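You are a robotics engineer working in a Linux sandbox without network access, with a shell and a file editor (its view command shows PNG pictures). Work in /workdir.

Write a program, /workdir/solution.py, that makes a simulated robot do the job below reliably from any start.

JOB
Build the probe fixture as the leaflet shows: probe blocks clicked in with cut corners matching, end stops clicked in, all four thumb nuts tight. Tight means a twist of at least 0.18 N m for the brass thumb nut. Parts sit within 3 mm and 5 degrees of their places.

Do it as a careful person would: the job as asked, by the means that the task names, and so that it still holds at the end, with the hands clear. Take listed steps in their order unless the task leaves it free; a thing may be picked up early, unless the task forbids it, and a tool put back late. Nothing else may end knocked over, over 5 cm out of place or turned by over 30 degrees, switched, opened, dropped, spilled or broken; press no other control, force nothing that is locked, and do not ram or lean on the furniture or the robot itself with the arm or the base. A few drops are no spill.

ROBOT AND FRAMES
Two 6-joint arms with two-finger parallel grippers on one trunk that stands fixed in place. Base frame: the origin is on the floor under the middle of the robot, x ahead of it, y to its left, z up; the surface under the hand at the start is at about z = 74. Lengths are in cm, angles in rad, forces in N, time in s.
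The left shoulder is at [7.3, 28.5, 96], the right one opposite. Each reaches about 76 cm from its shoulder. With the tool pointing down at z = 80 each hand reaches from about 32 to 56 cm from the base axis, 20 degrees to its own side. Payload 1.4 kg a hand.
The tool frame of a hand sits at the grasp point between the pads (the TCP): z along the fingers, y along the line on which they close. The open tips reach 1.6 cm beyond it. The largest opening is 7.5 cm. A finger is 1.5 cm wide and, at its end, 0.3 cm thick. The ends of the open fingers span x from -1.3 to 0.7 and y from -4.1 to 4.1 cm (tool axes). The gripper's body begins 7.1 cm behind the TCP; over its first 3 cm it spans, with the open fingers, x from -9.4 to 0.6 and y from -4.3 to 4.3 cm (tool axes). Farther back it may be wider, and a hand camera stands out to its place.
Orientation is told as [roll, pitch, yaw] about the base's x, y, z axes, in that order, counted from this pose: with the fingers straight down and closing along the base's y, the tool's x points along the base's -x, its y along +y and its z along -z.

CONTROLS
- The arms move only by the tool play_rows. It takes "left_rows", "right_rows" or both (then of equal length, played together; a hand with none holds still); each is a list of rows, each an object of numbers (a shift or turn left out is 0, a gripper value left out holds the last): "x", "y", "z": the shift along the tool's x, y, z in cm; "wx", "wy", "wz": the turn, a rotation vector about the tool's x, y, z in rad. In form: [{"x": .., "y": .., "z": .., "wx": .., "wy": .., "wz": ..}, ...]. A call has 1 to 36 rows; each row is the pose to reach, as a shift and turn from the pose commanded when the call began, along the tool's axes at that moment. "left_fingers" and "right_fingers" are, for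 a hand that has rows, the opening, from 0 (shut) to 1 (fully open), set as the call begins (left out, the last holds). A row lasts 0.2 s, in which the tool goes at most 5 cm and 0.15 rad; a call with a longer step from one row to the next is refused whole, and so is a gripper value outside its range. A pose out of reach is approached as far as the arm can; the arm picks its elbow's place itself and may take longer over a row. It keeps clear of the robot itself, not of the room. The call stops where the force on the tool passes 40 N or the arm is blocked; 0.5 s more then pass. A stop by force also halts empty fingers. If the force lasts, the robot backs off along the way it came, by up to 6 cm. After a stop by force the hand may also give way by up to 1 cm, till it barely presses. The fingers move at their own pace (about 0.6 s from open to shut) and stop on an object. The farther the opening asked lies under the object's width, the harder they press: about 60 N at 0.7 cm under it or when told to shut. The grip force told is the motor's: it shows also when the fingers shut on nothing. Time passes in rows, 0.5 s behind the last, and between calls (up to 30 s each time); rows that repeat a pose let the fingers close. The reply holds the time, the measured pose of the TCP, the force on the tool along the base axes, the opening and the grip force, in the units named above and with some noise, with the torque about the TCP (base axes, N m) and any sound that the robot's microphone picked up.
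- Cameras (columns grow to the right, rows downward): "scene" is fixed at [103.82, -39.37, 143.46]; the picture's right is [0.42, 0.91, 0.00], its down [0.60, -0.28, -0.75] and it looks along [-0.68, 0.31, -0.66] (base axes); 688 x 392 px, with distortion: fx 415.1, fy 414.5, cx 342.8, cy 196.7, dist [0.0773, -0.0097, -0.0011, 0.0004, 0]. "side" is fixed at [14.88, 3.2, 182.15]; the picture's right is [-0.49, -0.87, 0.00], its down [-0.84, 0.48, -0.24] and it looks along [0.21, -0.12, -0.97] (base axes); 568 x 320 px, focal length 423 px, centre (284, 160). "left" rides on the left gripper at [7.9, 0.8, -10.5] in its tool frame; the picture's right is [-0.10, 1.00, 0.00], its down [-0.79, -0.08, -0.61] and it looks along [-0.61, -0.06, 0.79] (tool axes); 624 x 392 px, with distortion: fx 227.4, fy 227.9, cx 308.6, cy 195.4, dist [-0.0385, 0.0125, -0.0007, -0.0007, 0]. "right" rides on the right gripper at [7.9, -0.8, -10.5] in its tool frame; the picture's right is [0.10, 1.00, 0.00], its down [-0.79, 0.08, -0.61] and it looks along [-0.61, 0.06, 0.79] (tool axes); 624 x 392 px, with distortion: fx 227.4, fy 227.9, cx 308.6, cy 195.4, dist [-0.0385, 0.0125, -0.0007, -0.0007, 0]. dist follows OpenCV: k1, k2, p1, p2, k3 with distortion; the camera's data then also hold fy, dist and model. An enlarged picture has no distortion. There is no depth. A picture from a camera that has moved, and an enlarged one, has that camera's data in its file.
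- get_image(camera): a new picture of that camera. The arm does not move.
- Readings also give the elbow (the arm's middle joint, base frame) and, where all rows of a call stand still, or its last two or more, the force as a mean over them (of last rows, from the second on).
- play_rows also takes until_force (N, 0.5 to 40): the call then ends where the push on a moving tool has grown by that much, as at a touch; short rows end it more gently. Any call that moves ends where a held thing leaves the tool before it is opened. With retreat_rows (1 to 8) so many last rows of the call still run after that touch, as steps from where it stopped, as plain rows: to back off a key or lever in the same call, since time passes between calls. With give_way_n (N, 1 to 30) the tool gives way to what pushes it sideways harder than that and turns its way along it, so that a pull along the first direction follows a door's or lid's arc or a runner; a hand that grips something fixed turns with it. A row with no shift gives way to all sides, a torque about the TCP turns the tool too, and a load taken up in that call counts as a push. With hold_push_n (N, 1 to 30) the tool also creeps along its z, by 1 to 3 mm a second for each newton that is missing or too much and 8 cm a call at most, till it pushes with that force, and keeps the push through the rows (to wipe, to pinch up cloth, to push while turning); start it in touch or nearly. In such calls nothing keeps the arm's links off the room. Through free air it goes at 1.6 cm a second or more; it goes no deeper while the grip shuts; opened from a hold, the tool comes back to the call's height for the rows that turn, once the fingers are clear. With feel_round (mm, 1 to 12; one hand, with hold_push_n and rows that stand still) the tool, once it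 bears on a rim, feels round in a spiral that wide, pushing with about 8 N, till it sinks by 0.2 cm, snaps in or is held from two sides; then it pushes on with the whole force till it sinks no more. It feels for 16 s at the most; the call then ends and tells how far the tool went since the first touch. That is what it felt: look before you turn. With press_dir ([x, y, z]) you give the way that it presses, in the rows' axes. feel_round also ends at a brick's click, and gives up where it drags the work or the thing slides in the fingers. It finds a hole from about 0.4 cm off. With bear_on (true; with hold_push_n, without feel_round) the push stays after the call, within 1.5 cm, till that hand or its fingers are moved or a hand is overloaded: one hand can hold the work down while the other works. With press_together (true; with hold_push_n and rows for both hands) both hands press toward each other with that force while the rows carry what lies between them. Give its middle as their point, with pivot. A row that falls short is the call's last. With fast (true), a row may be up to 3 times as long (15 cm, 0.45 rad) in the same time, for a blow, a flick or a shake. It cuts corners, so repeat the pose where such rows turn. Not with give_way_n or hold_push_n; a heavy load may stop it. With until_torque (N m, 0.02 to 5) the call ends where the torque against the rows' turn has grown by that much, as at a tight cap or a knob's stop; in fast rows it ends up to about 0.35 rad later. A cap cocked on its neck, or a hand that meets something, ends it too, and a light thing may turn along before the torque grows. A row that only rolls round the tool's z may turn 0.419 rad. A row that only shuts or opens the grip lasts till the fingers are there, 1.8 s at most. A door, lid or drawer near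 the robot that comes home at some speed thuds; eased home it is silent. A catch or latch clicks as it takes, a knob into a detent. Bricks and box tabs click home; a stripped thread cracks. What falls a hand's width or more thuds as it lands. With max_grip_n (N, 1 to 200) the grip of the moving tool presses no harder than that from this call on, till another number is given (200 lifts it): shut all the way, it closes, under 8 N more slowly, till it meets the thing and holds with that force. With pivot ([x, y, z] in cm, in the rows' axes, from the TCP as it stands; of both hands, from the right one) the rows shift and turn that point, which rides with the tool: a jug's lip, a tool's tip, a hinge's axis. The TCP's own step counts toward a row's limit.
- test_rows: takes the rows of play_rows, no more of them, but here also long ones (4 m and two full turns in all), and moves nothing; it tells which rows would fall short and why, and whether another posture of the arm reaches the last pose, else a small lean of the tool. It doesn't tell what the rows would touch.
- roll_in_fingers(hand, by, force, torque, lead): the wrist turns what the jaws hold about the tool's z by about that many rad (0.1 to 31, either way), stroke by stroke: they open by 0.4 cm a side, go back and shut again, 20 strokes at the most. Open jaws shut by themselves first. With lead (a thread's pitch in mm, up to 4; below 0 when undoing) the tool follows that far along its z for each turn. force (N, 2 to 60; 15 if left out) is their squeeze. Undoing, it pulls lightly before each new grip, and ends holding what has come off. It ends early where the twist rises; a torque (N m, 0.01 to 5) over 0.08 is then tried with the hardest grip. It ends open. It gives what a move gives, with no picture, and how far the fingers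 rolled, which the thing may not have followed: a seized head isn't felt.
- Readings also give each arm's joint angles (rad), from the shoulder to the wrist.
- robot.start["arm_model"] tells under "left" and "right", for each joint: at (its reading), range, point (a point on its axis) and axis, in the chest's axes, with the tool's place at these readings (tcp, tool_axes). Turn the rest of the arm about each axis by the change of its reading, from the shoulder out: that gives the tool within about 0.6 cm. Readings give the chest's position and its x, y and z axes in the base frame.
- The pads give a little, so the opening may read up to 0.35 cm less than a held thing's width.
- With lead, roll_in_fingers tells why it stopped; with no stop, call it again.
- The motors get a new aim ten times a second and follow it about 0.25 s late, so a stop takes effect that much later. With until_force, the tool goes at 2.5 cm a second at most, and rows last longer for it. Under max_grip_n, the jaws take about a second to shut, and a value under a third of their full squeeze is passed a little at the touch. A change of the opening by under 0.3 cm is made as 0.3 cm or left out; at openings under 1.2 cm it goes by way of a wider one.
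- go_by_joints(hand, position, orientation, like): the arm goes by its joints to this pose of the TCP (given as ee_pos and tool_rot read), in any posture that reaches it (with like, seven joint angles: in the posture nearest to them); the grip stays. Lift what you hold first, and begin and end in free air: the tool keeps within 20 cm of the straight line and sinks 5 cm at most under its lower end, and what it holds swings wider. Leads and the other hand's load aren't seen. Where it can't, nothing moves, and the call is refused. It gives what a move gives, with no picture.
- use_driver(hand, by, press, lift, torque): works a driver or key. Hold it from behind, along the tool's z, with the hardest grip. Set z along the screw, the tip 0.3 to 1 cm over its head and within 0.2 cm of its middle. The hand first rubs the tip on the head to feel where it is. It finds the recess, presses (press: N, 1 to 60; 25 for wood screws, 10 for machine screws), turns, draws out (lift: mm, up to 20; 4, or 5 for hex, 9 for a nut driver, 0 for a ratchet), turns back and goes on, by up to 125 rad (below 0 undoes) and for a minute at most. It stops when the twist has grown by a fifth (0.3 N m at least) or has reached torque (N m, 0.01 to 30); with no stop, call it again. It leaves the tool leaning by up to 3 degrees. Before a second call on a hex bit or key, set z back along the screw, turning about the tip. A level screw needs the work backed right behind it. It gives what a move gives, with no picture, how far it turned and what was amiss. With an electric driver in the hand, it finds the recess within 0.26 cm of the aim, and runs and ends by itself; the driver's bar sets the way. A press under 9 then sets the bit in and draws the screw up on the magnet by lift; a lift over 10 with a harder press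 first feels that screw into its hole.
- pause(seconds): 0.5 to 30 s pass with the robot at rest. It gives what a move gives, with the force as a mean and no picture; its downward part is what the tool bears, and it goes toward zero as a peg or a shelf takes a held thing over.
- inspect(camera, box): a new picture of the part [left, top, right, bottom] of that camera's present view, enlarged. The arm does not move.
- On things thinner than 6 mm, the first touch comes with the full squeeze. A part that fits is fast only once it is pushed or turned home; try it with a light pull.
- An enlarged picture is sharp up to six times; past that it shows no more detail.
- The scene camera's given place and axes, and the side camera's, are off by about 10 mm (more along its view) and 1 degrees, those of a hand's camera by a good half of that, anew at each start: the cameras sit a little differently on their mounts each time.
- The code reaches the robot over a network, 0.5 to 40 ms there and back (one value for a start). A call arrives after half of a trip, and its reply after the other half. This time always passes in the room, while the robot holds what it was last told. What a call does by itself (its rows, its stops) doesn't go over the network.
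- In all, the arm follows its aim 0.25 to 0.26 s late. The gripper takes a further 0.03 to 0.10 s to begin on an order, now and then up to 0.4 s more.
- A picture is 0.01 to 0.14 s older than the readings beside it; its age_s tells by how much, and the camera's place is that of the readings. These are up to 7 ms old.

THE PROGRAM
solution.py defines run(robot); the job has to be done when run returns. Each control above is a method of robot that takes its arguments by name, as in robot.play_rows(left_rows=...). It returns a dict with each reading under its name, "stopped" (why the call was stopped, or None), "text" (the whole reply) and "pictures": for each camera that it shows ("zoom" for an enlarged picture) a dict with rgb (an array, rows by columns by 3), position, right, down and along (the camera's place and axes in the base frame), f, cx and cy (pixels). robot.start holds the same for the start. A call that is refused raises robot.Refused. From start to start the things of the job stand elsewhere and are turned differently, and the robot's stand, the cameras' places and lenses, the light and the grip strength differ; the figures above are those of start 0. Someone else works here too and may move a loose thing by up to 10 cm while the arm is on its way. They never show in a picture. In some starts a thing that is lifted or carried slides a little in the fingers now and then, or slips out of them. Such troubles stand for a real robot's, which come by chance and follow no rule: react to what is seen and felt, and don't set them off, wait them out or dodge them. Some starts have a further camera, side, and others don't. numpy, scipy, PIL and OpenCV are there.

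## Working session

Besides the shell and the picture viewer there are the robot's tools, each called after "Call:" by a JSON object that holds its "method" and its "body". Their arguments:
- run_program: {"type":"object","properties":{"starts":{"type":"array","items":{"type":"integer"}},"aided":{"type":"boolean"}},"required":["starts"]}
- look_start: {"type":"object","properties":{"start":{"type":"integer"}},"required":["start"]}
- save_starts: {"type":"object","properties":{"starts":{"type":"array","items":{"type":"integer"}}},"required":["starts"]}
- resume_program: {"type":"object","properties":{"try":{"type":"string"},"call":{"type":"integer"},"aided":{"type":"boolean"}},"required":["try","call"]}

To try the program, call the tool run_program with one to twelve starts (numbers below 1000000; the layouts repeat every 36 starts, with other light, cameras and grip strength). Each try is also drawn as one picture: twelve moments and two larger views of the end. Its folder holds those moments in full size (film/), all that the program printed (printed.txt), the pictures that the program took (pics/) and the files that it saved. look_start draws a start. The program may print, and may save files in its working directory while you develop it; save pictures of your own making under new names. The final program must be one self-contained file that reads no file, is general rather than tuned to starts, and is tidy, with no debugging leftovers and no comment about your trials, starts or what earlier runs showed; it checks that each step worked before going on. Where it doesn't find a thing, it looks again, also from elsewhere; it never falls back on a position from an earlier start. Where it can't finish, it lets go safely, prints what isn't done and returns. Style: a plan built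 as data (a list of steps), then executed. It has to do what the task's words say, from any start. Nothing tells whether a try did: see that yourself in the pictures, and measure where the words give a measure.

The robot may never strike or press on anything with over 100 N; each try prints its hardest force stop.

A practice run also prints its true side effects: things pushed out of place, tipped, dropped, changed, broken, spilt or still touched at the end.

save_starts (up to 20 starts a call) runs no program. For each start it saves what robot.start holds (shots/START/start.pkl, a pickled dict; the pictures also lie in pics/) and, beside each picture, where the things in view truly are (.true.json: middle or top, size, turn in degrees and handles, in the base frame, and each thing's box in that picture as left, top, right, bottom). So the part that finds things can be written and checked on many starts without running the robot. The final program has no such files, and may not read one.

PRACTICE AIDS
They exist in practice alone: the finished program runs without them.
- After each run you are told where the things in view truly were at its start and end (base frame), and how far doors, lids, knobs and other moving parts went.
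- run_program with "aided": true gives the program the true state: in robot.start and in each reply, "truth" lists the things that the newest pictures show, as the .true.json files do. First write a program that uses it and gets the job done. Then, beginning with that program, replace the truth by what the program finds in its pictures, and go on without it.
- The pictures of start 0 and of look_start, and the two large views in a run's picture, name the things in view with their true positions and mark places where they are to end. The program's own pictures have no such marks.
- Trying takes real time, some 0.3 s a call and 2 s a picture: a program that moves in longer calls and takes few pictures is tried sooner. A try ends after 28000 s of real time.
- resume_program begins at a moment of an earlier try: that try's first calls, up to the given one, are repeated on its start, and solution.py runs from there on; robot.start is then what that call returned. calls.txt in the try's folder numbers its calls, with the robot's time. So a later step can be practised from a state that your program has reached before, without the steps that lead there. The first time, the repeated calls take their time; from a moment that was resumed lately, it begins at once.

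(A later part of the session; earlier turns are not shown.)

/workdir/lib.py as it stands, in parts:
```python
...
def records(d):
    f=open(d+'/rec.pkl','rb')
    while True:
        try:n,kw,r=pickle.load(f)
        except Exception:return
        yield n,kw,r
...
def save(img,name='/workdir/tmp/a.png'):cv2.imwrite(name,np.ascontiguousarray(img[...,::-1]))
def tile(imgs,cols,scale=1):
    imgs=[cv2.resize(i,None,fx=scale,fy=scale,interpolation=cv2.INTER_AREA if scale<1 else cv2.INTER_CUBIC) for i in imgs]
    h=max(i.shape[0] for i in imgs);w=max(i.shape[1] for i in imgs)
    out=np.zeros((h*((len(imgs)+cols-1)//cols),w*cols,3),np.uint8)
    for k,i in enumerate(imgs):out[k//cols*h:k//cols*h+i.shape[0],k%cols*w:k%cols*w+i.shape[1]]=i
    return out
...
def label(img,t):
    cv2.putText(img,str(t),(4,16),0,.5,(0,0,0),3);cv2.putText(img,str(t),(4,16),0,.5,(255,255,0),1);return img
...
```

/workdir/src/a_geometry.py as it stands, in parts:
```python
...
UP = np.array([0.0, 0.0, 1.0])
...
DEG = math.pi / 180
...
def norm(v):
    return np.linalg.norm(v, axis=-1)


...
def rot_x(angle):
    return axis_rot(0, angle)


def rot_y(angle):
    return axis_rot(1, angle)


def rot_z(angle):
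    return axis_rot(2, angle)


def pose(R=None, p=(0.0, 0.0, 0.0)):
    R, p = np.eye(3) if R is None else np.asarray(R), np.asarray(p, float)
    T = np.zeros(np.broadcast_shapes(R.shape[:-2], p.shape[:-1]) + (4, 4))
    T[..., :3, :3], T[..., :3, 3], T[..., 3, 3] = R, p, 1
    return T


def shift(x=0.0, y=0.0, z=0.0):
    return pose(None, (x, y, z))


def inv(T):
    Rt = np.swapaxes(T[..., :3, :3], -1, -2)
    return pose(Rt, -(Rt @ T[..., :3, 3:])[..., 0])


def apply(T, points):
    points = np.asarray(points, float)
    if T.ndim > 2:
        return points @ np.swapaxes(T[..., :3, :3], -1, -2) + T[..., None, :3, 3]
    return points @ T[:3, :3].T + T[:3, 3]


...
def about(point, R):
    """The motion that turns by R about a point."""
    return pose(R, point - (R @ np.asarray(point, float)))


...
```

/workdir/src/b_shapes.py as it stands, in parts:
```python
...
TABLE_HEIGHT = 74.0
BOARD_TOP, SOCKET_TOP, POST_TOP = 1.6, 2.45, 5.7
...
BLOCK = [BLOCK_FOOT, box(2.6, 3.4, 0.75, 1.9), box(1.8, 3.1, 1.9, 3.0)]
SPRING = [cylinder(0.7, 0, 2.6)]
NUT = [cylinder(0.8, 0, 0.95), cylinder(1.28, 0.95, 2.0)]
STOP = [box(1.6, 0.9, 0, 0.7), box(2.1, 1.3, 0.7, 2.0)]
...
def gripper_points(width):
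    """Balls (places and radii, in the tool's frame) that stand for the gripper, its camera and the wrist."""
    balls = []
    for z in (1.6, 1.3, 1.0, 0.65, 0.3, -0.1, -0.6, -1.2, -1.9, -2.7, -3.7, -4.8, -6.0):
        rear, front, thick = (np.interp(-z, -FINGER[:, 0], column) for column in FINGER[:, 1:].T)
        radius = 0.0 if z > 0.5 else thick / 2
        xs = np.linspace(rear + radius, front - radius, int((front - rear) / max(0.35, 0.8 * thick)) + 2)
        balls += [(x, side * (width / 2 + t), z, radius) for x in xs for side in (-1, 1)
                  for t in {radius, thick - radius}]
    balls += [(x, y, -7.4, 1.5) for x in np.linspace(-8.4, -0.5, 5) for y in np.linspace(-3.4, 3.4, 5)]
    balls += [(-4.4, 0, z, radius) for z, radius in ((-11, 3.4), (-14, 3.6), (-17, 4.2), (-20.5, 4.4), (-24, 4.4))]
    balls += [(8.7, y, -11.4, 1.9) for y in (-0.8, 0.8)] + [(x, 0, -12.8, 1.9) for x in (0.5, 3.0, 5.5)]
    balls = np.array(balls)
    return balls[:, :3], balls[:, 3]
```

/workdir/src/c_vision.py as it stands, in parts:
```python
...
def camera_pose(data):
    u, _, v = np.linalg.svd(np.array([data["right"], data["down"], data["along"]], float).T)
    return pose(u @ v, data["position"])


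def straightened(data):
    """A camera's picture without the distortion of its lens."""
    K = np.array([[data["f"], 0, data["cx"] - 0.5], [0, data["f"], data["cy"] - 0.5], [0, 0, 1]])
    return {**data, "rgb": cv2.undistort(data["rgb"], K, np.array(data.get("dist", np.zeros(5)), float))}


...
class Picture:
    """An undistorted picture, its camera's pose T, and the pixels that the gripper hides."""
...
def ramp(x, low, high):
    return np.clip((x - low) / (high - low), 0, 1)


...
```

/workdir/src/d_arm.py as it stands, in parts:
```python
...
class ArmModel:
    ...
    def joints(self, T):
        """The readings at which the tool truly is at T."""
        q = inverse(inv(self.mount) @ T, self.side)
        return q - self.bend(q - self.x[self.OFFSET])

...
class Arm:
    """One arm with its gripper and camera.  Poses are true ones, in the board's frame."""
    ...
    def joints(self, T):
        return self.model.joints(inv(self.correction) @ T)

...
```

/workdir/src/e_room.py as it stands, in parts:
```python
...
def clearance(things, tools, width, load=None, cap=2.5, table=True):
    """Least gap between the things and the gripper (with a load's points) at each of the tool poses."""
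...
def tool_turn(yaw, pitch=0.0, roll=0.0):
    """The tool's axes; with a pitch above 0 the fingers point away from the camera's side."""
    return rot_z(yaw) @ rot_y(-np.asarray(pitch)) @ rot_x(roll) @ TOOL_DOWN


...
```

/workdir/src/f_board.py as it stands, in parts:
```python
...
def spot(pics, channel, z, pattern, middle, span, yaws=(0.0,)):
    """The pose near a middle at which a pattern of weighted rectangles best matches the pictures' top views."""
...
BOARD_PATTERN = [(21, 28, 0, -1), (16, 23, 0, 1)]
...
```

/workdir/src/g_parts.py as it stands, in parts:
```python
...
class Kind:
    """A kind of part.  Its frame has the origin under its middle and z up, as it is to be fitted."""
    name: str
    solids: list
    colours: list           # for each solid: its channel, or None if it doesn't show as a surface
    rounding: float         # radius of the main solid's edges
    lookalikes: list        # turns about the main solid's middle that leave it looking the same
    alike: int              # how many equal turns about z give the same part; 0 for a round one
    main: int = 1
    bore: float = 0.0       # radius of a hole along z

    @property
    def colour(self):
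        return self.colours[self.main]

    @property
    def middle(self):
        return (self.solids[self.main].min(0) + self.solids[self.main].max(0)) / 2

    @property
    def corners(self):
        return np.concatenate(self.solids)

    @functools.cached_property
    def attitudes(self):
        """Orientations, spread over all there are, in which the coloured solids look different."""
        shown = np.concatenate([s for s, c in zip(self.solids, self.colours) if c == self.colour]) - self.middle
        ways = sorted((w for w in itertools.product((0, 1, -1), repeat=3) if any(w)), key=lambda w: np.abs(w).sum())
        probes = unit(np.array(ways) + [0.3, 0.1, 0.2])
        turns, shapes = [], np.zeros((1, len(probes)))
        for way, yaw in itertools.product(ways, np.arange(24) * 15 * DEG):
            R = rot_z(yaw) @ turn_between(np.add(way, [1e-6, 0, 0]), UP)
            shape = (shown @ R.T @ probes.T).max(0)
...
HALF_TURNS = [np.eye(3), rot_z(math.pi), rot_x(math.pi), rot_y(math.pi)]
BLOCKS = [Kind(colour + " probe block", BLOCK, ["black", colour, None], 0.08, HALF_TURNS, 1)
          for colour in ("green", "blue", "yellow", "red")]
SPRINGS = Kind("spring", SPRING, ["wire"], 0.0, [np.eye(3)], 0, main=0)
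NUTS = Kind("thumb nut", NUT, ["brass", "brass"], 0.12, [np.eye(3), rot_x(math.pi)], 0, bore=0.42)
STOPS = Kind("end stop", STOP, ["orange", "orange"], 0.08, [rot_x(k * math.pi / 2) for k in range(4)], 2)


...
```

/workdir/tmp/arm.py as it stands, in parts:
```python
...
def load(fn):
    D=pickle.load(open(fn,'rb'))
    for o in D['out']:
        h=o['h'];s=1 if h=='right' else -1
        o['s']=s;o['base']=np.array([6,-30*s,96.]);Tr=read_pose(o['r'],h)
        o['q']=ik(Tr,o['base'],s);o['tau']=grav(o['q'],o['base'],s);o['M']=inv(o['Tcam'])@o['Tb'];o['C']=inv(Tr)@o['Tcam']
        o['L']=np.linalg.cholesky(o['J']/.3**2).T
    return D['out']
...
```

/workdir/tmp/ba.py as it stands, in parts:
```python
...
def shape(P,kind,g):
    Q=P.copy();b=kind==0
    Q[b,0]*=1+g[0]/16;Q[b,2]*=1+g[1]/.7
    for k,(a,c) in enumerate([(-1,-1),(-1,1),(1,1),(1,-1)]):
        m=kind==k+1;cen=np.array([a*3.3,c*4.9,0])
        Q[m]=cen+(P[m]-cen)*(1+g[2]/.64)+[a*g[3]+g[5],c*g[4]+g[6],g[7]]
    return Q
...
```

```bash
cd /workdir && cat lib.py build.sh exp/dev.py exp/common.py exp/meas2.py exp/tail.py; ls tmp runs
```

```text
"""offline helpers: exec(open('lib.py').read())"""
import glob,pickle,sys,os,json
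for _f in sorted(glob.glob('/workdir/src/[a-z]_*.py')):exec(compile(open(_f).read(),_f,'exec'))
np.set_printoptions(precision=2,suppress=True,linewidth=200)
def log(*a):print(*a)
def records(d):
    f=open(d+'/rec.pkl','rb')
    while True:
        try:n,kw,r=pickle.load(f)
        except Exception:return
        yield n,kw,r
def decode(r):
    if isinstance(r,dict):r={**r,'pictures':{k:{**v,'rgb':cv2.imdecode(v['rgb'],1)} for k,v in r['pictures'].items()}}
    return r
def save(img,name='/workdir/tmp/a.png'):cv2.imwrite(name,np.ascontiguousarray(img[...,::-1]))
def tile(imgs,cols,scale=1):
    imgs=[cv2.resize(i,None,fx=scale,fy=scale,interpolation=cv2.INTER_AREA if scale<1 else cv2.INTER_CUBIC) for i in imgs]
    h=max(i.shape[0] for i in imgs);w=max(i.shape[1] for i in imgs)
    out=np.zeros((h*((len(imgs)+cols-1)//cols),w*cols,3),np.uint8)
    for k,i in enumerate(imgs):out[k//cols*h:k//cols*h+i.shape[0],k%cols*w:k%cols*w+i.shape[1]]=i
    return out
def draw(img,pic,solids,col=(255,0,255),s=1):
    for so in solids:
        uv=(np.clip(pic.project(so),-3000,3000)+.5)*s-.5
        cv2.polylines(img,[cv2.convexHull((uv*16).astype(np.int32))],True,col,1,cv2.LINE_AA,4)
    return img
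def label(img,t):
    cv2.putText(img,str(t),(4,16),0,.5,(0,0,0),3);cv2.putText(img,str(t),(4,16),0,.5,(255,255,0),1);return img
def unpack(d):return Picture(d,d['T'])
def tri(obs):
    A=np.zeros((3,3));b=np.zeros(3);L=[]
    for p,uv in obs:
        d=unit(p.rays(uv));P=np.eye(3)-np.outer(d,d);A+=P;b+=P@p.T[:3,3];L.append((P,p.T[:3,3]))
    X=np.linalg.solve(A,b);return X,round(max(norm(P@(X-o)) for P,o in L),3)
def solve_dims(obs,g0):
    """obs: list of (picture, [(expr, uv)])"""
    from scipy.optimize import least_squares
    names=list(g0);x0=list(g0.values())
    for p,o in obs:
        X=np.array([eval(a,dict(g0)) for a,b in o],float);U=np.array([(np.array(b)-p.centre)/p.f for a,b in o])
        ok,r,t=cv2.solvePnP(X,U,np.eye(3),None,flags=cv2.SOLVEPNP_SQPNP);x0+=[*t.ravel(),*r.ravel()]
    def res(x):
        g=dict(zip(names,x));out=[]
        for k,(p,o) in enumerate(obs):
            c=apply(motion(x[len(names)+6*k:][:6]),[eval(a,g) for a,b in o]);out.append((c[:,:2]/c[:,2:]*p.f+p.centre-[b for a,b in o]).ravel())
        return np.concatenate(out)
    s=least_squares(res,x0,loss='soft_l1');print({n:round(float(v),2) for n,v in zip(names,s.x)},res(s.x).std().round(2))
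#!/bin/bash
# build.sh [experiment files...]
cd /workdir; cat src/[a-z]_*.py "$@" > solution.py; python3 -m py_compile solution.py


import pickle, time, os, sys, traceback
np.set_printoptions(precision=2, suppress=True, linewidth=200)
_LOG = open('log.txt', 'a', buffering=1)
class Rec:
    """records calls for offline replay"""
    def __init__(s, robot):
        s._r = robot; s.start = robot.start; s.Refused = robot.Refused; s.n = 0; s.t = robot.start.get('t', 0)
        s._f = open('rec.pkl', 'wb'); s._dump(('start', {}, robot.start)); s.npic = 0
    def _dump(s, item):
        name, kw, r = item
        if isinstance(r, dict):
            r = dict(r); r['pictures'] = {k: {**v, 'rgb': cv2.imencode('.png', v['rgb'])[1]} for k, v in (r.get('pictures') or {}).items()}
        pickle.dump((name, kw, r), s._f); s._f.flush()
    def __getattr__(s, name):
        def call(**kw):
            s.n += 1
            try: r = getattr(s._r, name)(**kw)
            except s.Refused as e:
                s._dump((name, kw, str(e))); raise
            s._dump((name, kw, r)); s.t = r.get('t', s.t)
            return r
        return call
_ROBOT = [None]
def log(*a):
    r = _ROBOT[0]
    print(f'[{r.n} {r.t:.0f}s]' if r else '', *a, file=_LOG)
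def dev(robot):
    _ROBOT[0] = robot if 'npic' in vars(robot) else Rec(robot)
    return _ROBOT[0]
def keep(name, obj):
    pickle.dump(obj, open(name + '.pkl', 'wb'))
def packpic(p, **kw):
    return dict(rgb=p.rgb, f=p.f, cx=p.centre[0] + .5, cy=p.centre[1] + .5, T=p.T, **kw)

def setup(robot, names=('right', 'left'), count=10):
    start = robot.start
    pics = [Picture(straightened(v), camera_pose(v)) for v in start['pictures'].values()]
    xy, score = spot_board(pics, TABLE_HEIGHT + BOARD_TOP, (48, 4), 18)
    W = inv(shift(*xy, TABLE_HEIGHT))
    arms = {n: Arm(robot, n, W) for n in ('left', 'right')}
    rng = np.random.default_rng(0)
    shelf = Thing('shelf', [box(26, 84, 84, 93)], W, False)
    things = [Thing('board', [box(16, 23, 0, BOARD_TOP)] + [cylinder(.4, 0, POST_TOP, at) for at in POSTS], np.eye(4)),
              Thing('leaflet', [box(8, 48, 0, 31, (4, 0))], pose(rot_y(30 * DEG), (14.5, 1, 0)), False), shelf,
              Thing('clutter', [box(60, 130, 0, 3.5)], np.eye(4), False)]
    def park(a):
        T = a.model.mount @ pose(tool_turn(-a.side * .6), (24, -a.side * 16, 100 - a.root[2, 3]))
        a.follow([a.joints(T)])
    park(arms['left' if names[0] == 'right' else 'right'])
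    for n in names:
        a = arms[n]
        calibrate(a, things, rng, 2)
        log('calibrated 2')
        calibrate(a, things, rng, count)
        T = a.model.mount @ pose(tool_turn(0), (36, -a.side * 20, 84 - a.root[2, 3]))
        a.follow(route(a, things, T, 7.5))
        sight_fingers(a); a.play([a.aim] * 2, opening=2.4); sight_fingers(a); a.play([a.aim] * 2, opening=7.5)
        log(n, a.model.x.reshape(5, 6) * np.array([[1, 1, 1, 57.3, 57.3, 57.3]] * 2 + [[57.3] * 6] * 3))
        if n != names[-1]:
            park(a)
            o = arms[names[-1]]
            o.model.told_mount = a.model.mount @ inv(a.root) @ o.root; o.model.set(o.model.x)
    return arms, things, rng, park

def view_from(a, things, X, az, el, near, far, rng):
    T, q = (np.concatenate(c) for c in zip(*[viewpoints(a, things, X, near, far, rng, 1.5) for _ in range(5)]))
    v = unit((T @ a.model.eye)[:, :3, 3] - X)
    return T[np.argmax(v @ [math.cos(az) * math.cos(el), math.sin(az) * math.cos(el), math.sin(el)])]

def run(robot):
    robot = dev(robot)
    arms, things, rng, park = setup(robot, ('right',), 9)
    a = arms['right']; out = []
    things[3] = Thing('leaflet', [box(60, 130, 0, 3.0)], np.eye(4), False)
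    tr = robot.start['truth']; tr = tr['things'] if isinstance(tr, dict) else tr
    W = a.model.mount @ inv(a.root)
    base_tilt = None
    for X, az, el in [((-5, -25, 0), 3.14, 1.4), ((8, -30, 0), 3.14, 1.1), ((-12, -42, 0), 3.14, 1.3), ((-10, 0, 0), -2, 1.2), ((10, -5, 0), -2.5, 1.1)]:
        a.follow(route(a, things, view_from(a, things, np.array(X, float), az, el, 30, 38, rng), 7.5))
        out.append(packpic(a.look(), what='wide', tool=a.tool, q=a.q))
        out.append(packpic(a.look(box(24, 24, 0, 2, X[:2])), what='mid', tool=a.tool, q=a.q))
    pick = [t for t in tr if t['tilt'] > 10]
    for name in ('spring', 'nut', 'stop', 'block', 'yellow'):
        pick += [t for t in tr if name in t['name'] and t not in pick][:1]
    for t in pick:
        c = np.array(t['centre']); X = apply(W, c); X[2] = c[2] - 74
        for az, el in [(3.14, 1.3), (2.2, .7), (-2.0, .7)]:
            a.follow(route(a, things, view_from(a, things, X, az, el, 17, 23, rng), 7.5))
            out.append(packpic(a.look(X + box(7, 7, -2, 2)), what=t['name'], truth=t, X=X, tool=a.tool, q=a.q))
    keep('meas', out)

_run = run
def run(robot):
    try:
        _run(robot)
    except Exception:
        print(traceback.format_exc()[-900:])
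runs:
002_start1
004_start0
005_start0
007_start0
007_start15
007_start21
007_start3
008_start2
009_start3
010_start1
010_start21
011_start21
012_start21
012_start3
013_start21
014_start10
014_start16
014_start22
014_start26
014_start35
014_start7

tmp:
a.png
arm.py
arm2.py
arm3.py
ba.py
basefit.py
boards.pkl
c.py
dots.py
fing.py
fing2.py
fit_007_start0.pkl
fit_007_start15.pkl
fit_007_start21.pkl
fit_007_start3.pkl
m.py
m_right_0.png
m_right_12.png
m_right_24.png
m_scene_0.png
m_scene_12.png
m_scene_24.png
sfm.py
t.py
tparts.py
ttray.py
```

View /workdir/start0/pics/000_scene.png

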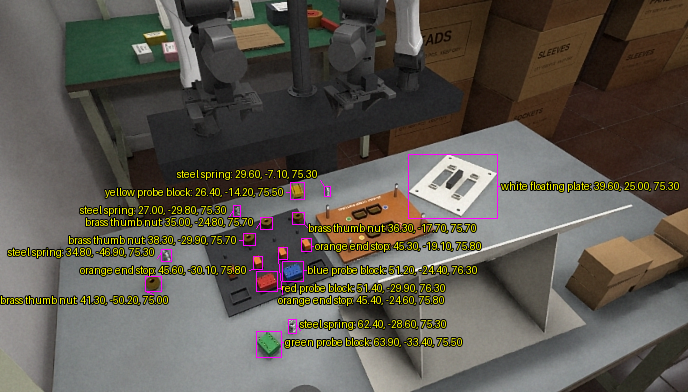

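```bash
cd /workdir && cat > tmp/t.py <<'E'
exec(open('lib.py').read())
for i,(n,kw,r) in enumerate(records('runs/014_start7')):
    if i==0: print(json.dumps(r['truth'])[:1500]); print([k for k in r])
    if i in (1,2,3): print(n,{k:(v if not isinstance(v,list) else len(v)) for k,v in kw.items()},[k for k in r]); print(r['text'][:1500])
    if i>3:break
E
python3 tmp/t.py; ls runs/014_start7; head -5 runs/014_start7/calls.txt | cut -c1-200; cat runs/014_start7/log.txt | head -30
```

```text
[{"name": "white floating plate", "centre": [50.8, 29.1, 75.3], "size": [21.4, 14.6, 2.6], "yaw": -51.0, "tilt": 0, "foot_top_z": [74.0, 76.6]}, {"name": "steel spring", "centre": [42.1, -21.5, 74.7], "size": [1.4, 1.4, 2.6], "yaw": 172.0, "tilt": 90, "foot_top_z": [73.8, 75.5]}, {"name": "steel spring", "centre": [24.4, -37.9, 75.3], "size": [1.4, 1.4, 2.6], "yaw": 139.0, "tilt": 0, "foot_top_z": [74.0, 76.6]}, {"name": "steel spring", "centre": [27.1, -33.9, 75.3], "size": [1.4, 1.4, 2.6], "yaw": 155.0, "tilt": 0, "foot_top_z": [74.0, 76.6]}, {"name": "steel spring", "centre": [60.4, -32.4, 75.3], "size": [1.4, 1.4, 2.6], "yaw": -35.0, "tilt": 0, "foot_top_z": [74.0, 76.6]}, {"name": "red probe block", "centre": [55.6, -38.2, 75.9], "size": [3.4, 2.6, 3.0], "yaw": -20.0, "tilt": 17, "foot_top_z": [73.8, 77.9]}, {"name": "yellow probe block", "centre": [52.9, -21.7, 75.9], "size": [3.4, 2.6, 3.0], "yaw": -113.0, "tilt": 16, "foot_top_z": [73.9, 77.9]}, {"name": "blue probe block", "centre": [51.0, -31.8, 76.3], "size": [3.4, 2.6, 3.0], "yaw": -90.0, "tilt": 0, "foot_top_z": [74.8, 77.8]}, {"name": "green probe block", "centre": [70.2, -41.3, 75.5], "size": [3.4, 2.6, 3.0], "yaw": -127.0, "tilt": 0, "foot_top_z": [74.0, 77.0]}, {"name": "brass thumb nut", "centre": [27.0, -19.3, 75.0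], "size": [2.6, 2.6, 2.0], "yaw": -142.0, "tilt": 0, "foot_top_z": [74.0, 76.0]}, {"name": "orange end stop", "centre": [45.0, -24.2, 75.3], "size": [1.3, 2.1, 2.0], "yaw": -173.0, "tilt": 90, "f
['stopped', 'text', 't', 'left_ee_pos', 'left_tool_rot', 'left_force', 'left_wrist_torque', 'left_gripper_width', 'left_gripper_force', 'left_joint angles', 'left_elbow', 'right_ee_pos', 'right_tool_rot', 'right_force', 'right_wrist_torque', 'right_gripper_width', 'right_gripper_force', 'right_joint angles', 'right_elbow', 'chest position', 'chest axes', 'truth', 'pictures', 'arm_model']
play_rows {'left_rows': 18} ['stopped', 'text', 't', 'left_ee_pos', 'left_tool_rot', 'left_force', 'left_wrist_torque', 'left_gripper_width', 'left_gripper_force', 'left_joint angles', 'left_elbow', 'right_ee_pos', 'right_tool_rot', 'right_force', 'right_wrist_torque', 'right_gripper_width', 'right_gripper_force', 'right_joint angles', 'right_elbow', "left joints allow a turn about the tool's z of", 'chest position', 'chest axes', 'truth', 'pictures']
t: 4.2
left_ee_pos: [29.91, 46.01, 99.95]
left_tool_rot: [0.002, 0.002, 0.597]
left_force: [-0.4, -1.6, -1.5]
left_wrist_torque: [0.03, -0.01, -0.02]
left_gripper_width: 7.5
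left_gripper_force: 0.1
left_joint angles: [-0.59, 0.232, 0.0, 1.489, 1.422, 1.573, 0.007]
left_elbow: [12.71, 34.5, 121.71]
right_ee_pos: [31.39, -39.09, 96.07]
right_tool_rot: [-0.007, 0.0, 0.007]
right_force: [0.4, 0.5, -0.6]
right_wrist_torque: [0.02, 0.0, 0.0]
right_gripper_width: 7.5
right_gripper_force: 0.0
right_joint angles: [-0.291, 0.15, 0.0, 1.74, 1.25, 1.578, -0.298]
right_elbow: [11.71, -31.7, 122.1]
left joints allow a turn about the tool's z of: [2.094, -2.094]
chest position: [0.01, -0.0, 96.0]
chest axes: [[1.0, 0.0, 0.0], [0.0, 1.0, 0.0], [0.0, 0.0, 1.0]]
play_rows {'right_rows': 12} ['stopped', 'text', 't', 'left_ee_pos', 'left_tool_rot', 'left_force', 'left_wrist_torque', 'left_gripper_width', 'left_gripper_force', 'left_joint angles', 'left_elbow', 'right_ee_pos', 'right_tool_rot', 'right_force', 'right_wrist_torque', 'right_gripper_width', 'right_gripper_force', 'right_joint angles', 'right_elbow', "right joints allow a turn about the tool's z of", 'chest position', 'chest axes', 'truth', 'pictures']
t: 7.2
left_ee_pos: [29.81, 46.0, 100.0]
left_tool_rot: [0.004, 0.003, 0.599]
left_force: [-0.1, 0.8, 0.4]
left_wrist_torque: [-0.04, 0.02, -0.02]
left_gripper_width: 7.5
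left_gripper_force: 0.1
left_joint angles: [-0.592, 0.232, 0.0, 1.487, 1.426, 1.574, 0.007]
left_elbow: [12.71, 34.5, 121.71]
right_ee_pos: [37.12, -18.23, 98.04]
right_tool_rot: [0.34, -0.241, 0.854]
right_force: [-1.0, -0.6, -0.8]
right_wrist_torque: [-0.07, -0.02, -0.07]
right_gripper_width: 7.5
right_gripper_force: 0.0
right_joint angles: [0.234, 0.368, 0.0, 1.4, 1.384, 1.157, -0.661]
right_elbow: [17.2, -27.28, 120.6]
right joints allow a turn about the tool's z of: [2.793, -1.396]
chest position: [0.01, -0.0, 96.0]
chest axes: [[1.0, 0.0, 0.0], [0.0, 1.0, 0.0], [0.0, 0.0, 1.0]]
inspect {'camera': 'right', 'box': 4} ['stopped', 'text', '0.97 times; it has an f, cx and cy of its own', 'truth', 'pictures']
0.97 times; it has an f, cx and cy of its own
calls.txt
film
film.png
log.txt
meas.pkl
pics
printed.txt
rec.pkl
solution.py
1 4.2 s play_rows
2 7.2 s play_rows
3 7.2 s inspect
4 8.7 s play_rows
5 8.7 s inspect
[3 7s] board right 7.4 0.98 103 [16.3 20.9  1.8 -0.1 -2.8  1.8]
[5 9s] board right 0.36 0.98 130 [ 0.4  0.1  1.6  0.1 -0.4 -0.1]
[5 9s] calibrated 2
[7 13s] board right 1.32 0.98 127 [-2.2  1.8  1.9  0.1  0.4  0.1]
[9 19s] board right 0.8 0.93 152 [ 1.6 -4.1  2.9 -0.5 -0.4 -0.9]
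[11 21s] board right 0.44 0.86 356 [-7.2  0.9 -0.9  0.4  0.8  0.1]
[13 23s] board right 0.19 0.87 267 [-1.3 -2.7  1.9 -0.4  0.6 -0. ]
[15 26s] board right 0.21 0.9 277 [-1.3 -4.8  1.  -0.8  0.  -0.3]
[17 30s] board right 0.17 0.97 226 [ 1.5 -0.5 -1.6 -0.4  0.4 -0.1]
[19 32s] board right 0.14 0.89 227 [ 3.8  0.5 -0.8  0.1  1.1  0.2]
[21 37s] fingers right 7.5 0.88 167 [ 0.8  0.7 -3.4  0.2 -0.2  0. ]
[23 39s] fingers right 2.38 0.84 336 [ 0.5  0.2 -0.9  0.3  0.8  0.3]
[24 40s] right [[ 0.34 -1.66  0.11  0.01 -1.17 -0.44]
 [ 0.15 -0.19  0.17  0.05  0.57  0.1 ]
 [-0.    0.8  -0.05  1.35 -0.96  1.55]
 [ 0.    0.04  0.12  0.41  0.68 -0.02]
 [ 0.    0.   -0.    0.08  0.22 -0.11]]
```

```bash
cd /workdir && cat tmp/ttray.py tmp/tparts.py
```

```text
exec(open('lib.py').read())
ims=[]
for s in (7,16,22,10,26,35):
    M=pickle.load(open(f'runs/014_start{s}/meas.pkl','rb'))[:10]
    P=[unpack(m) for m in M]
    for p,m in zip(P,M):p.paint([apply(m['tool'],x) for x in gripper_solids(7.5)],p.f*.01,p.hidden)
    Tt=spot(P,'dark',.7,TRAY_PATTERN,(0,-27),(12,10),np.arange(-8,9,2)*DEG)
    Tl=spot(P,'dark',.2,LEAFLET_PATTERN,(19,0),(7,10),np.arange(-12,12.1,1)*DEG)
    print(s,six(Tt)[[0,1,5]]*[1,1,57],six(Tl)[[0,1,5]]*[1,1,57])
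    for k,p in enumerate(P):
        h=p.paint(Thing('',BASE,np.eye(4)).placed(),3,p.hidden.copy())
        fb=fit_pose([p],board_contours,np.eye(4),[.5,.5,.5,.02,.02,.02],(8,5,3,2,2))
        ok=fb.count>100 and fb.matched>.7
        f=fit_pose([p],lambda p,T:[outline(p,T,TRAY[0],'dark',least=.25)],Tt,[1,1,.5,.02,.02,.05],(p.f/25,p.f/50,5,3,2,2),[h])
        if s in (7,22) and f.count>60:print('  ',k,round(f.matched,2),f.count,six(f.T)*[1,1,1,57,57,57],'| board',(six(fb.T)*[1,1,1,57,57,57],six(inv(fb.T)@f.T)*[1,1,1,57,57,57]) if ok else '')
        if k in (1,8):
            ims.append(label(draw(draw(p.rgb.copy(),p,[apply(f.T,x) for x in TRAY]),p,[apply(Tl@pose(rot_y(LEAFLET_LEAN)),LEAFLET)],(0,255,0)),s))
save(tile(ims[:9],3,.9))
exec(open('lib.py').read())
import time
def kind_of(n):
    for k in BLOCKS:
        if k.name==n:return k
    return SPRINGS if 'spring' in n else NUTS if 'nut' in n else STOPS
base=Thing('base',BASE,np.eye(4));base.like='any'
ims=[]
for s in map(int,sys.argv[1:]):
    M=pickle.load(open(f'runs/014_start{s}/meas.pkl','rb'))[10:]
    for k in range(len(M)//3):
        m=M[3*k];kind=kind_of(m['what']);P=[unpack(x) for x in M[3*k:3*k+3]]
        X=m['X']+{7:[-1.3,.3,0],16:[1.8,-.2,0],22:[.4,0,0],10:[-.7,0,0]}.get(s,0)
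        C=[p.closeup(X,9) for p in (P[0],P[2])]
        t=time.time();T,fit,score,fill=find_pose(kind,C,X,[base]);t=time.time()-t
        print(s,kind.name.split()[0],'tilt',m['truth']['tilt'],round(tilt_of(T)/DEG),'z',round(m['X'][2],1),apply(T,kind.corners)[:,2].min().round(2),'d',(apply(T,kind.middle)-m['X']).round(1),f'm{fit.matched:.2f} s{score:.1f} f{fill:.2f} t{t:.1f}')
        for p in fit.pics:
            im=p.rgb.copy()
            for c in part_contours(kind,[base])(p,fit.T):
                for u in p.project(apply(fit.T,c.points)) if len(c.points) else []:cv2.circle(im,(int(u[0]*8),int(u[1]*8)),6,(0,255,255) if c.channel else (255,0,255),-1,cv2.LINE_AA,3)
            u=p.project(fit.T[:3,3]).clip(85,184).astype(int);ims.append(im[u[1]-85:u[1]+85,u[0]-85:u[0]+85])
save(tile(ims,10))
```

```bash
cd /workdir && cat > tmp/t.py <<'E'
exec(open('lib.py').read())
ims=[]
for s in (7,16,22,10,26,35):
    m=pickle.load(open(f'runs/014_start{s}/meas.pkl','rb'))
    ims+=[label(m[0]['rgb'].copy(),s)]
save(tile(ims,2))
E
rm -f tmp/a.png; python3 tmp/t.py
```

```text
(no output)
```

View /workdir/tmp/a.png

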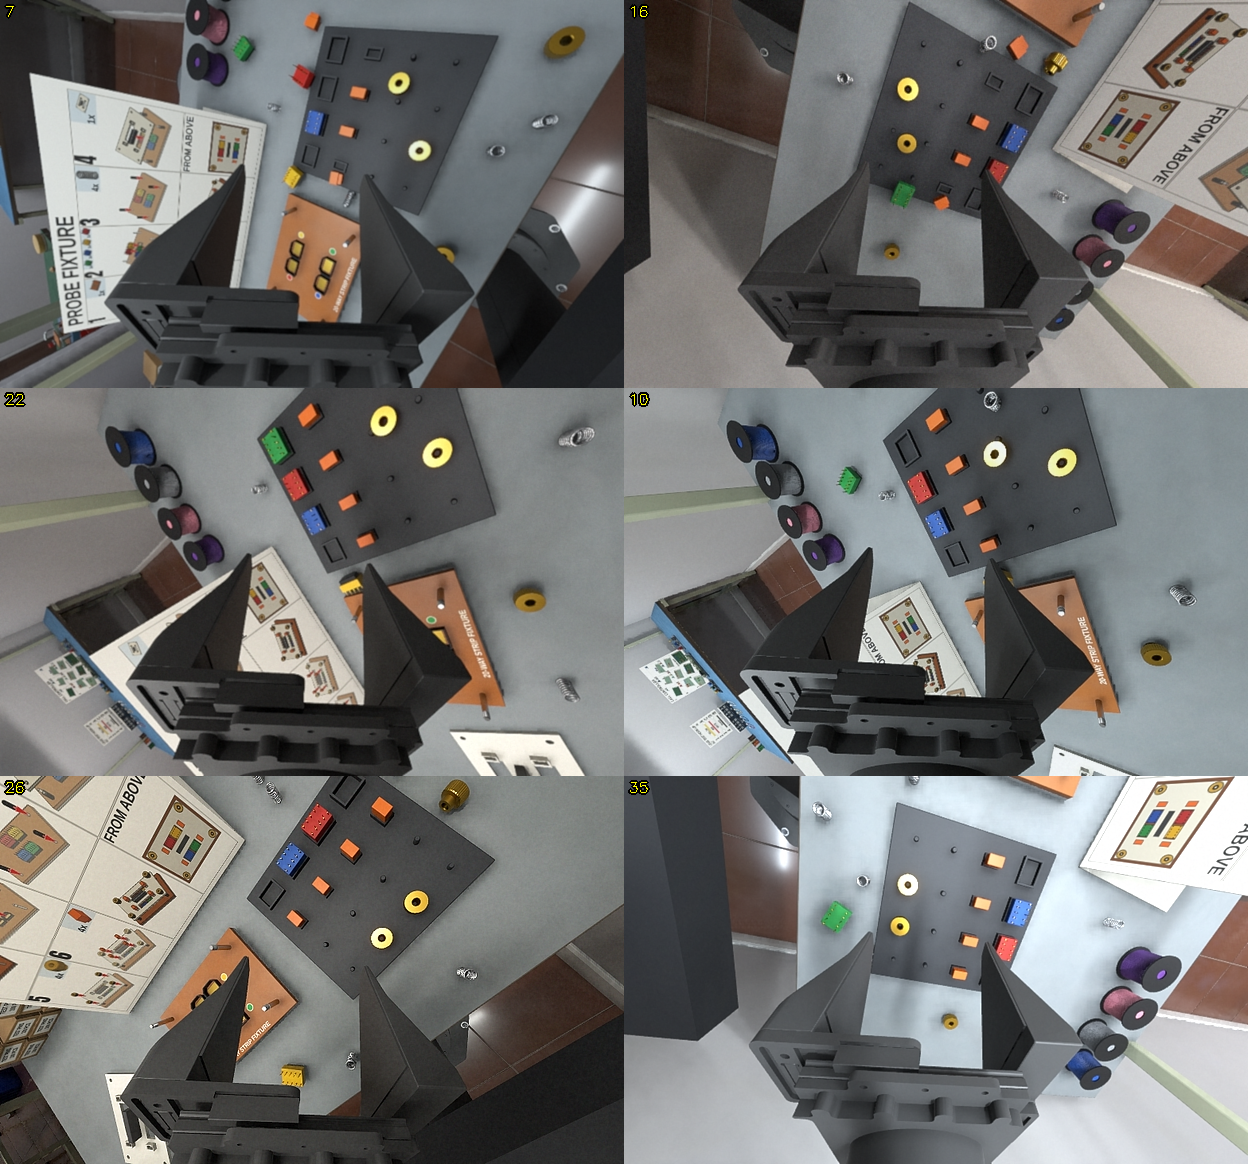

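```bash
cd /workdir && python3 - <<'E'
import re
p='src/b_shapes.py';s=open(p).read()
s=s.replace('''    balls = np.array(balls)
    return balls[:, :3], balls[:, 3]''','''    balls = np.array(balls)
    return balls[:, :3], balls[:, 3] + 0.05 * np.maximum(0.5 - balls[:, 2], 0)''')
open(p,'w').write(s)
p='src/g_parts.py';s=open(p).read()
s=s.replace('''    alike: int              # how many equal turns about z give the same part; 0 for a round one
''','''    symmetries: list        # turns about the main solid's middle that give the same part
    closings: tuple         # the tool's yaws, in the part's frame, at which the fingers can take it
''')
s=s.replace('''BLOCKS = [Kind(colour + " probe block", BLOCK, ["black", colour, None], 0.08, HALF_TURNS, 1)
          for colour in ("green", "blue", "yellow", "red")]
SPRINGS = Kind("spring", SPRING, ["wire"], 0.0, [np.eye(3)], 0, main=0)
NUTS = Kind("thumb nut", NUT, ["brass", "brass"], 0.12, [np.eye(3), rot_x(math.pi)], 0, bore=0.42)
STOPS = Kind("end stop", STOP, ["orange", "orange"], 0.08, [rot_x(k * math.pi / 2) for k in range(4)], 2)
''','''ALL_ROUND = list(rot_z(np.arange(24) * 15 * DEG))
BLOCKS = [Kind(colour + " probe block", BLOCK, ["black", colour, None], 0.08, HALF_TURNS, HALF_TURNS[:1],
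               (0, 90, 180, 270)) for colour in ("green", "blue", "yellow", "red")]
SPRINGS = Kind("spring", SPRING, ["wire"], 0.0, [np.eye(3)], ALL_ROUND + [rot_y(math.pi) @ R for R in ALL_ROUND], (0,), 0)
NUTS = Kind("thumb nut", NUT, ["brass", "brass"], 0.12, [np.eye(3), rot_x(math.pi)], ALL_ROUND, (0,), bore=0.42)
STOPS = Kind("end stop", STOP, ["orange", "orange"], 0.08, [rot_x(k * math.pi / 2) for k in range(4)], HALF_TURNS[:2], (0, 90))
''')
s=s.replace('''    @functools.cached_property
    def attitudes''','''    @property
    def round(self):
        return len(self.symmetries) > 2

    def copies(self, T):
        """All poses in which the part is just as it is at T."""
        return T @ np.array([about(self.middle, R) for R in self.symmetries])

    @functools.cached_property
    def attitudes''')
open(p,'w').write(s)
E
cat > src/i_grasps.py <<'E'


# ---------------------------------------------------------------- planning grasps and regrasps

PAD = np.array([-0.05, 0.0, 0.95])  # the middle of a finger's end, in the tool's frame
PITCHES = np.arange(-180, 180, 7.5) * DEG
HOVER = 4.5
WIDE, NARROW = 1.8, 0.7             # how much wider than a part the fingers open


class Holds:
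    """The ways to hold a kind of part, by class (closing and pitch) and by the pads' offset."""

    @staticmethod
    @functools.lru_cache(maxsize=None)
    def of(kind):
        return Holds(kind)

    def __init__(self, kind):
        half = np.ptp(kind.solids[kind.main], axis=0) / 2
        yaws, self.pitches = (a.ravel() for a in np.meshgrid(np.array(kind.closings) * DEG, PITCHES, indexing="ij"))
        R = tool_turn(yaws, self.pitches)
        self.widths = (2 * np.abs(R[:, :, 1]) @ half).round(2)
        offsets = np.array([(x, 0, z) for x in (0, -0.3, 0.3, -0.55, 0.55) for z in (0, -0.3, 0.2, 0.4, 0.6)])
        places = kind.middle + offsets @ np.swapaxes(rot_z(yaws), 1, 2) - (R @ PAD)[:, None]
        self.tools = pose(R[:, None], places)
        grid = np.stack(np.meshgrid(np.linspace(-1, 1, 15) * (not kind.round), 0, np.linspace(-1, 1, 15)), -1).reshape(-1, 3)
        face = (grid @ np.swapaxes(rot_z(yaws), 1, 2) * half)[:, None]
        x, _, z = np.moveaxis(apply(inv(self.tools), face + kind.middle), -1, 0)
        touch = (ramp(z, 1.6, 1.3) * ramp(x, 0.68, 0.35) * ramp(x + 0.5 * (1.6 - z), -0.8, -0.45))[..., None] + 1e-6
        centre = (touch * face).sum(2) / touch.sum(2)
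        extent = np.sqrt((touch * (face - centre[:, :, None]) ** 2).sum((2, 3)) / touch.sum((2, 3)))
        self.costs = 2.5 * norm(centre[..., :2]) + 12 * np.maximum(0.42 - extent, 0) + 0.3 * norm(offsets)
        self.costs[(extent < 0.14) | (touch.max((2, 3)) < 0.6)] = np.inf


def reach_costs(arm, tools):
    """What it costs to have the tool at these poses and above them; infinite if it is out of reach."""
    slack = np.minimum(*(arm.slack(arm.joints(shift(z=z) @ tools)) for z in (0, HOVER)))
    lean = np.arccos(np.clip(-tools[..., 2, 2], -1, 1))
    return np.where(slack > 0.045, 2.5 * ramp(slack, 0.25, 0.04) ** 2 + 1.5 * lean ** 2, np.inf)


def room_costs(things, tools, width):
    """What it costs that the fingers at these poses have little room to open; and how far they may open."""
    shut, narrow, wide = (clearance(things, tools, width + more, cap=0.5) for more in (0, NARROW, WIDE))
    gaps = np.array([np.minimum(shut, narrow), np.minimum(shut, np.minimum(narrow, wide))])
    costs = np.where(gaps > -0.05, 5 * ramp(gaps, 0.45, -0.05) ** 2, np.inf) + [[0.8], [0]]
    return costs.min(0), width + np.where(costs[1] <= costs[0], WIDE, NARROW)


def hold_costs(arm, kind, poses, things):
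    """For each hold, at the best of these poses of the part: its cost, that pose's index, the opening."""
    holds = Holds.of(kind)
    nominal = poses[:, None] @ holds.tools[:, 0]
    reach = reach_costs(arm, nominal)
    reach[np.abs(nominal[..., 2, 1]) > 0.6] = np.inf
    reach[np.isfinite(reach)] += np.where(clearance([], nominal[np.isfinite(reach)], 2.0) > -0.9, 0, np.inf)
    costs = reach[:, :, None] + np.where(np.isfinite(holds.costs), 0, np.inf)
    openings = np.zeros(costs.shape)
    for width in np.unique(holds.widths):
        i, j, k = np.nonzero(np.isfinite(costs) & (holds.widths == width)[:, None])
        for part in np.array_split(np.arange(len(i)), len(i) // 600 + 1) if len(i) else ():
            index = i[part], j[part], k[part]
            room, openings[index] = room_costs(things, poses[index[0]] @ holds.tools[index[1:]], width)
            costs[index] += room
    best = costs.argmin(0)
    return costs.min(0), best, np.take_along_axis(openings, best[None], 0)[0]


def rested(kind, R, spot):
    """Poses of a part that is turned by R and touches the table, with its middle over the spots."""
    low = (kind.corners @ np.swapaxes(R, -1, -2))[..., 2].min(-1)
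    return pose(R, np.asarray(spot) - (R @ kind.middle) * [1, 1, 0] - low[..., None] * UP)


@dataclass
class Move:
    """One pick and put.  `hold` is the tool's pose in the part's frame; without `rest` the part goes to its place."""
    cost: float
    arm: Arm
    start: np.ndarray
    hold: np.ndarray
    width: float
    opening: float
    rest: np.ndarray = None


def plan_move(arms, part, goals, things, spots, shun):
    """The first move of the cheapest way to get a part to one of the goal poses, resting it on the table if need be."""
    kind, holds = part.kind, Holds.of(part.kind)
    copies, others = kind.copies(part.T), [thing for thing in things if thing is not part]
    now, which, openings = (np.array(a) for a in zip(*[hold_costs(arm, kind, copies, others) for arm in arms]))
    now = now + holds.costs + np.array([shun(arm, copies[i] @ holds.tools) for arm, i in zip(arms, which)])
    finish = np.array([hold_costs(arm, kind, goals, others)[0] for arm in arms]) + 1.5 * holds.pitches[:, None] ** 2

    def move(costs):
        index = np.unravel_index(np.argmin(costs), costs.shape)
        return Move(costs[index], arms[index[0]], copies[which[index]], holds.tools[index[1:]], holds.widths[index[1]],
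                    openings[index]), index

    direct = move(now + finish)[0]
    if direct.cost < 7 or not len(spots):
        return direct

    # Rests on the table, by side, spot and yaw; `value` is the cost still to come from each.
    sides = [np.eye(3)] + [rot_y(k * math.pi / 2) for k in (1, -1) if kind is not SPRINGS] \
        + [rot_x(k * math.pi / 2) for k in (1, -1) if not kind.round]
    turns = np.array(ALL_ROUND) @ np.array(sides)[:, None]
    rests = rested(kind, turns[:, None], np.array(spots)[:, None]).reshape(len(sides), -1, 4, 4)
    lows = np.array([clearance([], T @ holds.tools, 2.0, cap=0.5) for T in rests[:, 0]])
    level = np.abs((rests[:, :1] @ holds.tools[:, 0])[..., 2, 1:2]) < 0.1
    table = np.where((lows > 0.05) & level, 5 * ramp(lows, 0.45, -0.05) ** 2, np.inf)
    reach = np.full((len(arms), len(sides), rests.shape[1], len(holds.tools)), np.inf)
    for side, classes in enumerate(np.isfinite(table).any(-1)):
        for a, arm in enumerate(arms):
            reach[a, side][:, classes] = reach_costs(arm, rests[side][:, None] @ holds.tools[classes, 0])
    taking = reach.copy()
    if kind.round:
        taking[:, 0] = reach[:, 0].reshape(len(arms), len(spots), 24, -1).min(2).repeat(24, 1)
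    most_tip = 1 if kind is SPRINGS else 3
    onward = finish
    for _ in range(3):
        value = (taking + (table + holds.costs + onward[:, None]).min(-1)[:, :, None]).min((0, 3)) + 3
        putting = (reach + value[:, :, None]).min(2)[..., None] + table
        tipped = np.array([np.roll(putting.reshape(*putting.shape[:2], -1, len(PITCHES), putting.shape[-1]), -tip, 3)
                           .reshape(putting.shape) + 0.45 * tip ** 2 for tip in range(-most_tip, most_tip + 1)])
        onward = np.minimum(finish, tipped.min((0, 2)))
    detour, (a, c, k) = move(now + tipped.min((0, 2)))
    if direct.cost <= detour.cost:
        return direct
    tip, side = np.unravel_index(np.argmin(tipped[:, a, :, c, k]), (len(tipped), len(sides)))
    c = c - c % len(PITCHES) + (c + tip - most_tip) % len(PITCHES)
    node = np.argmin(reach[a, side, :, c] + value[side])
    R = rests[side, node, :3, :3] @ holds.tools[c, k, :3, :3] @ detour.hold[:3, :3].T
    return replace(detour, rest=rested(kind, R, spots[node // 24]))
E
cat > tmp/tplan.py <<'E'
exec(open('lib.py').read())
import time
class FR:pass
def world(s):
    st=pickle.load(open(f'shots/{s}/start.pkl','rb'))
    r=FR();r.start=st
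    pics=[Picture(straightened(v),camera_pose(v)) for v in st['pictures'].values()]
    Tb=spot(pics,'board',TABLE_HEIGHT+BOARD_TOP,BOARD_PATTERN,(48,4),(18,18))
    W=inv(shift(*Tb[:2,3],TABLE_HEIGHT))
    return st,W,[Arm(r,n,W) for n in ('right','left')]
if __name__=='__main__':
    B=pickle.load(open('tmp/boards.pkl','rb'))
    print(type(B),list(B.items())[:2] if isinstance(B,dict) else B[:2])
    for s in range(36):
        st,W,arms=world(s);print(s,-W[:2,3],B[s] )
    print(os.listdir('shots/0'),os.listdir('shots/0/pics'))
E
OMP_NUM_THREADS=1 python3 tmp/tplan.py
```

```text
<class 'dict'> [(0, array([45. , -0.5])), (1, array([55.5, -1.5]))]
0 [44.4 -0.4] [45.  -0.5]
1 [55.2 -1.6] [55.5 -1.5]
2 [44.8  8. ] [44.5  8. ]
3 [42.8 14.8] [43.  14.5]
4 [55.6  2.4] [56.  2.]
5 [44. -8.] [44. -8.]
6 [46.4 -0.8] [46. -1.]
7 [44.4 -8.4] [44.5 -8.5]
8 [44.8 -0.8] [44.5 -1. ]
9 [54.4 -6. ] [54.  -6.5]
10 [50.  2.] [50.5  2. ]
11 [55.2  8.8] [55.5  9.5]
12 [54.8 -3.2] [54.5 -3. ]
13 [54.  -1.6] [54. -1.]
14 [45.2  2.8] [45.  3.]
15 [49.6 10.4] [49.5 11. ]
16 [48.  11.2] [47.5 11. ]
17 [50.   6.4] [50.   6.5]
18 [44.  12.4] [44. 12.]
19 [49.6  2.4] [49.5  2.5]
20 [51.2 -3.2] [51.  -3.5]
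21 [39.6 -4. ] [40. -4.]
22 [50.   2.8] [50.5  2.5]
23 [39.2  8.8] [39.5  8.5]
24 [50.4  8.4] [50.5  8.5]
25 [54.4  8. ] [54.  8.]
26 [45.6  6. ] [45.5  5.5]
27 [44.4 -1.6] [45.  -1.5]
28 [40.4 13.2] [40. 13.]
29 [50.4 -2. ] [50. -2.]
30 [39.2  1.2] [39.5  2. ]
31 [39.6  9.6] [39.  9.]
32 [59.6 13.2] [60.  13.5]
33 [40.   9.2] [40.5  9.5]
34 [49.6 -2.4] [49.5 -2.5]
35 [44.  0.] [44.5  0. ]
['start.pkl', 'pics'] ['000_scene.png', '000_left.json', '000_left.png', '000_side.true.json', '000_scene.json', '000_scene.true.json', '000_right.true.json', '000_right.png', '000_left.true.json', '000_side.json', '000_right.json', '000_side.png']
```

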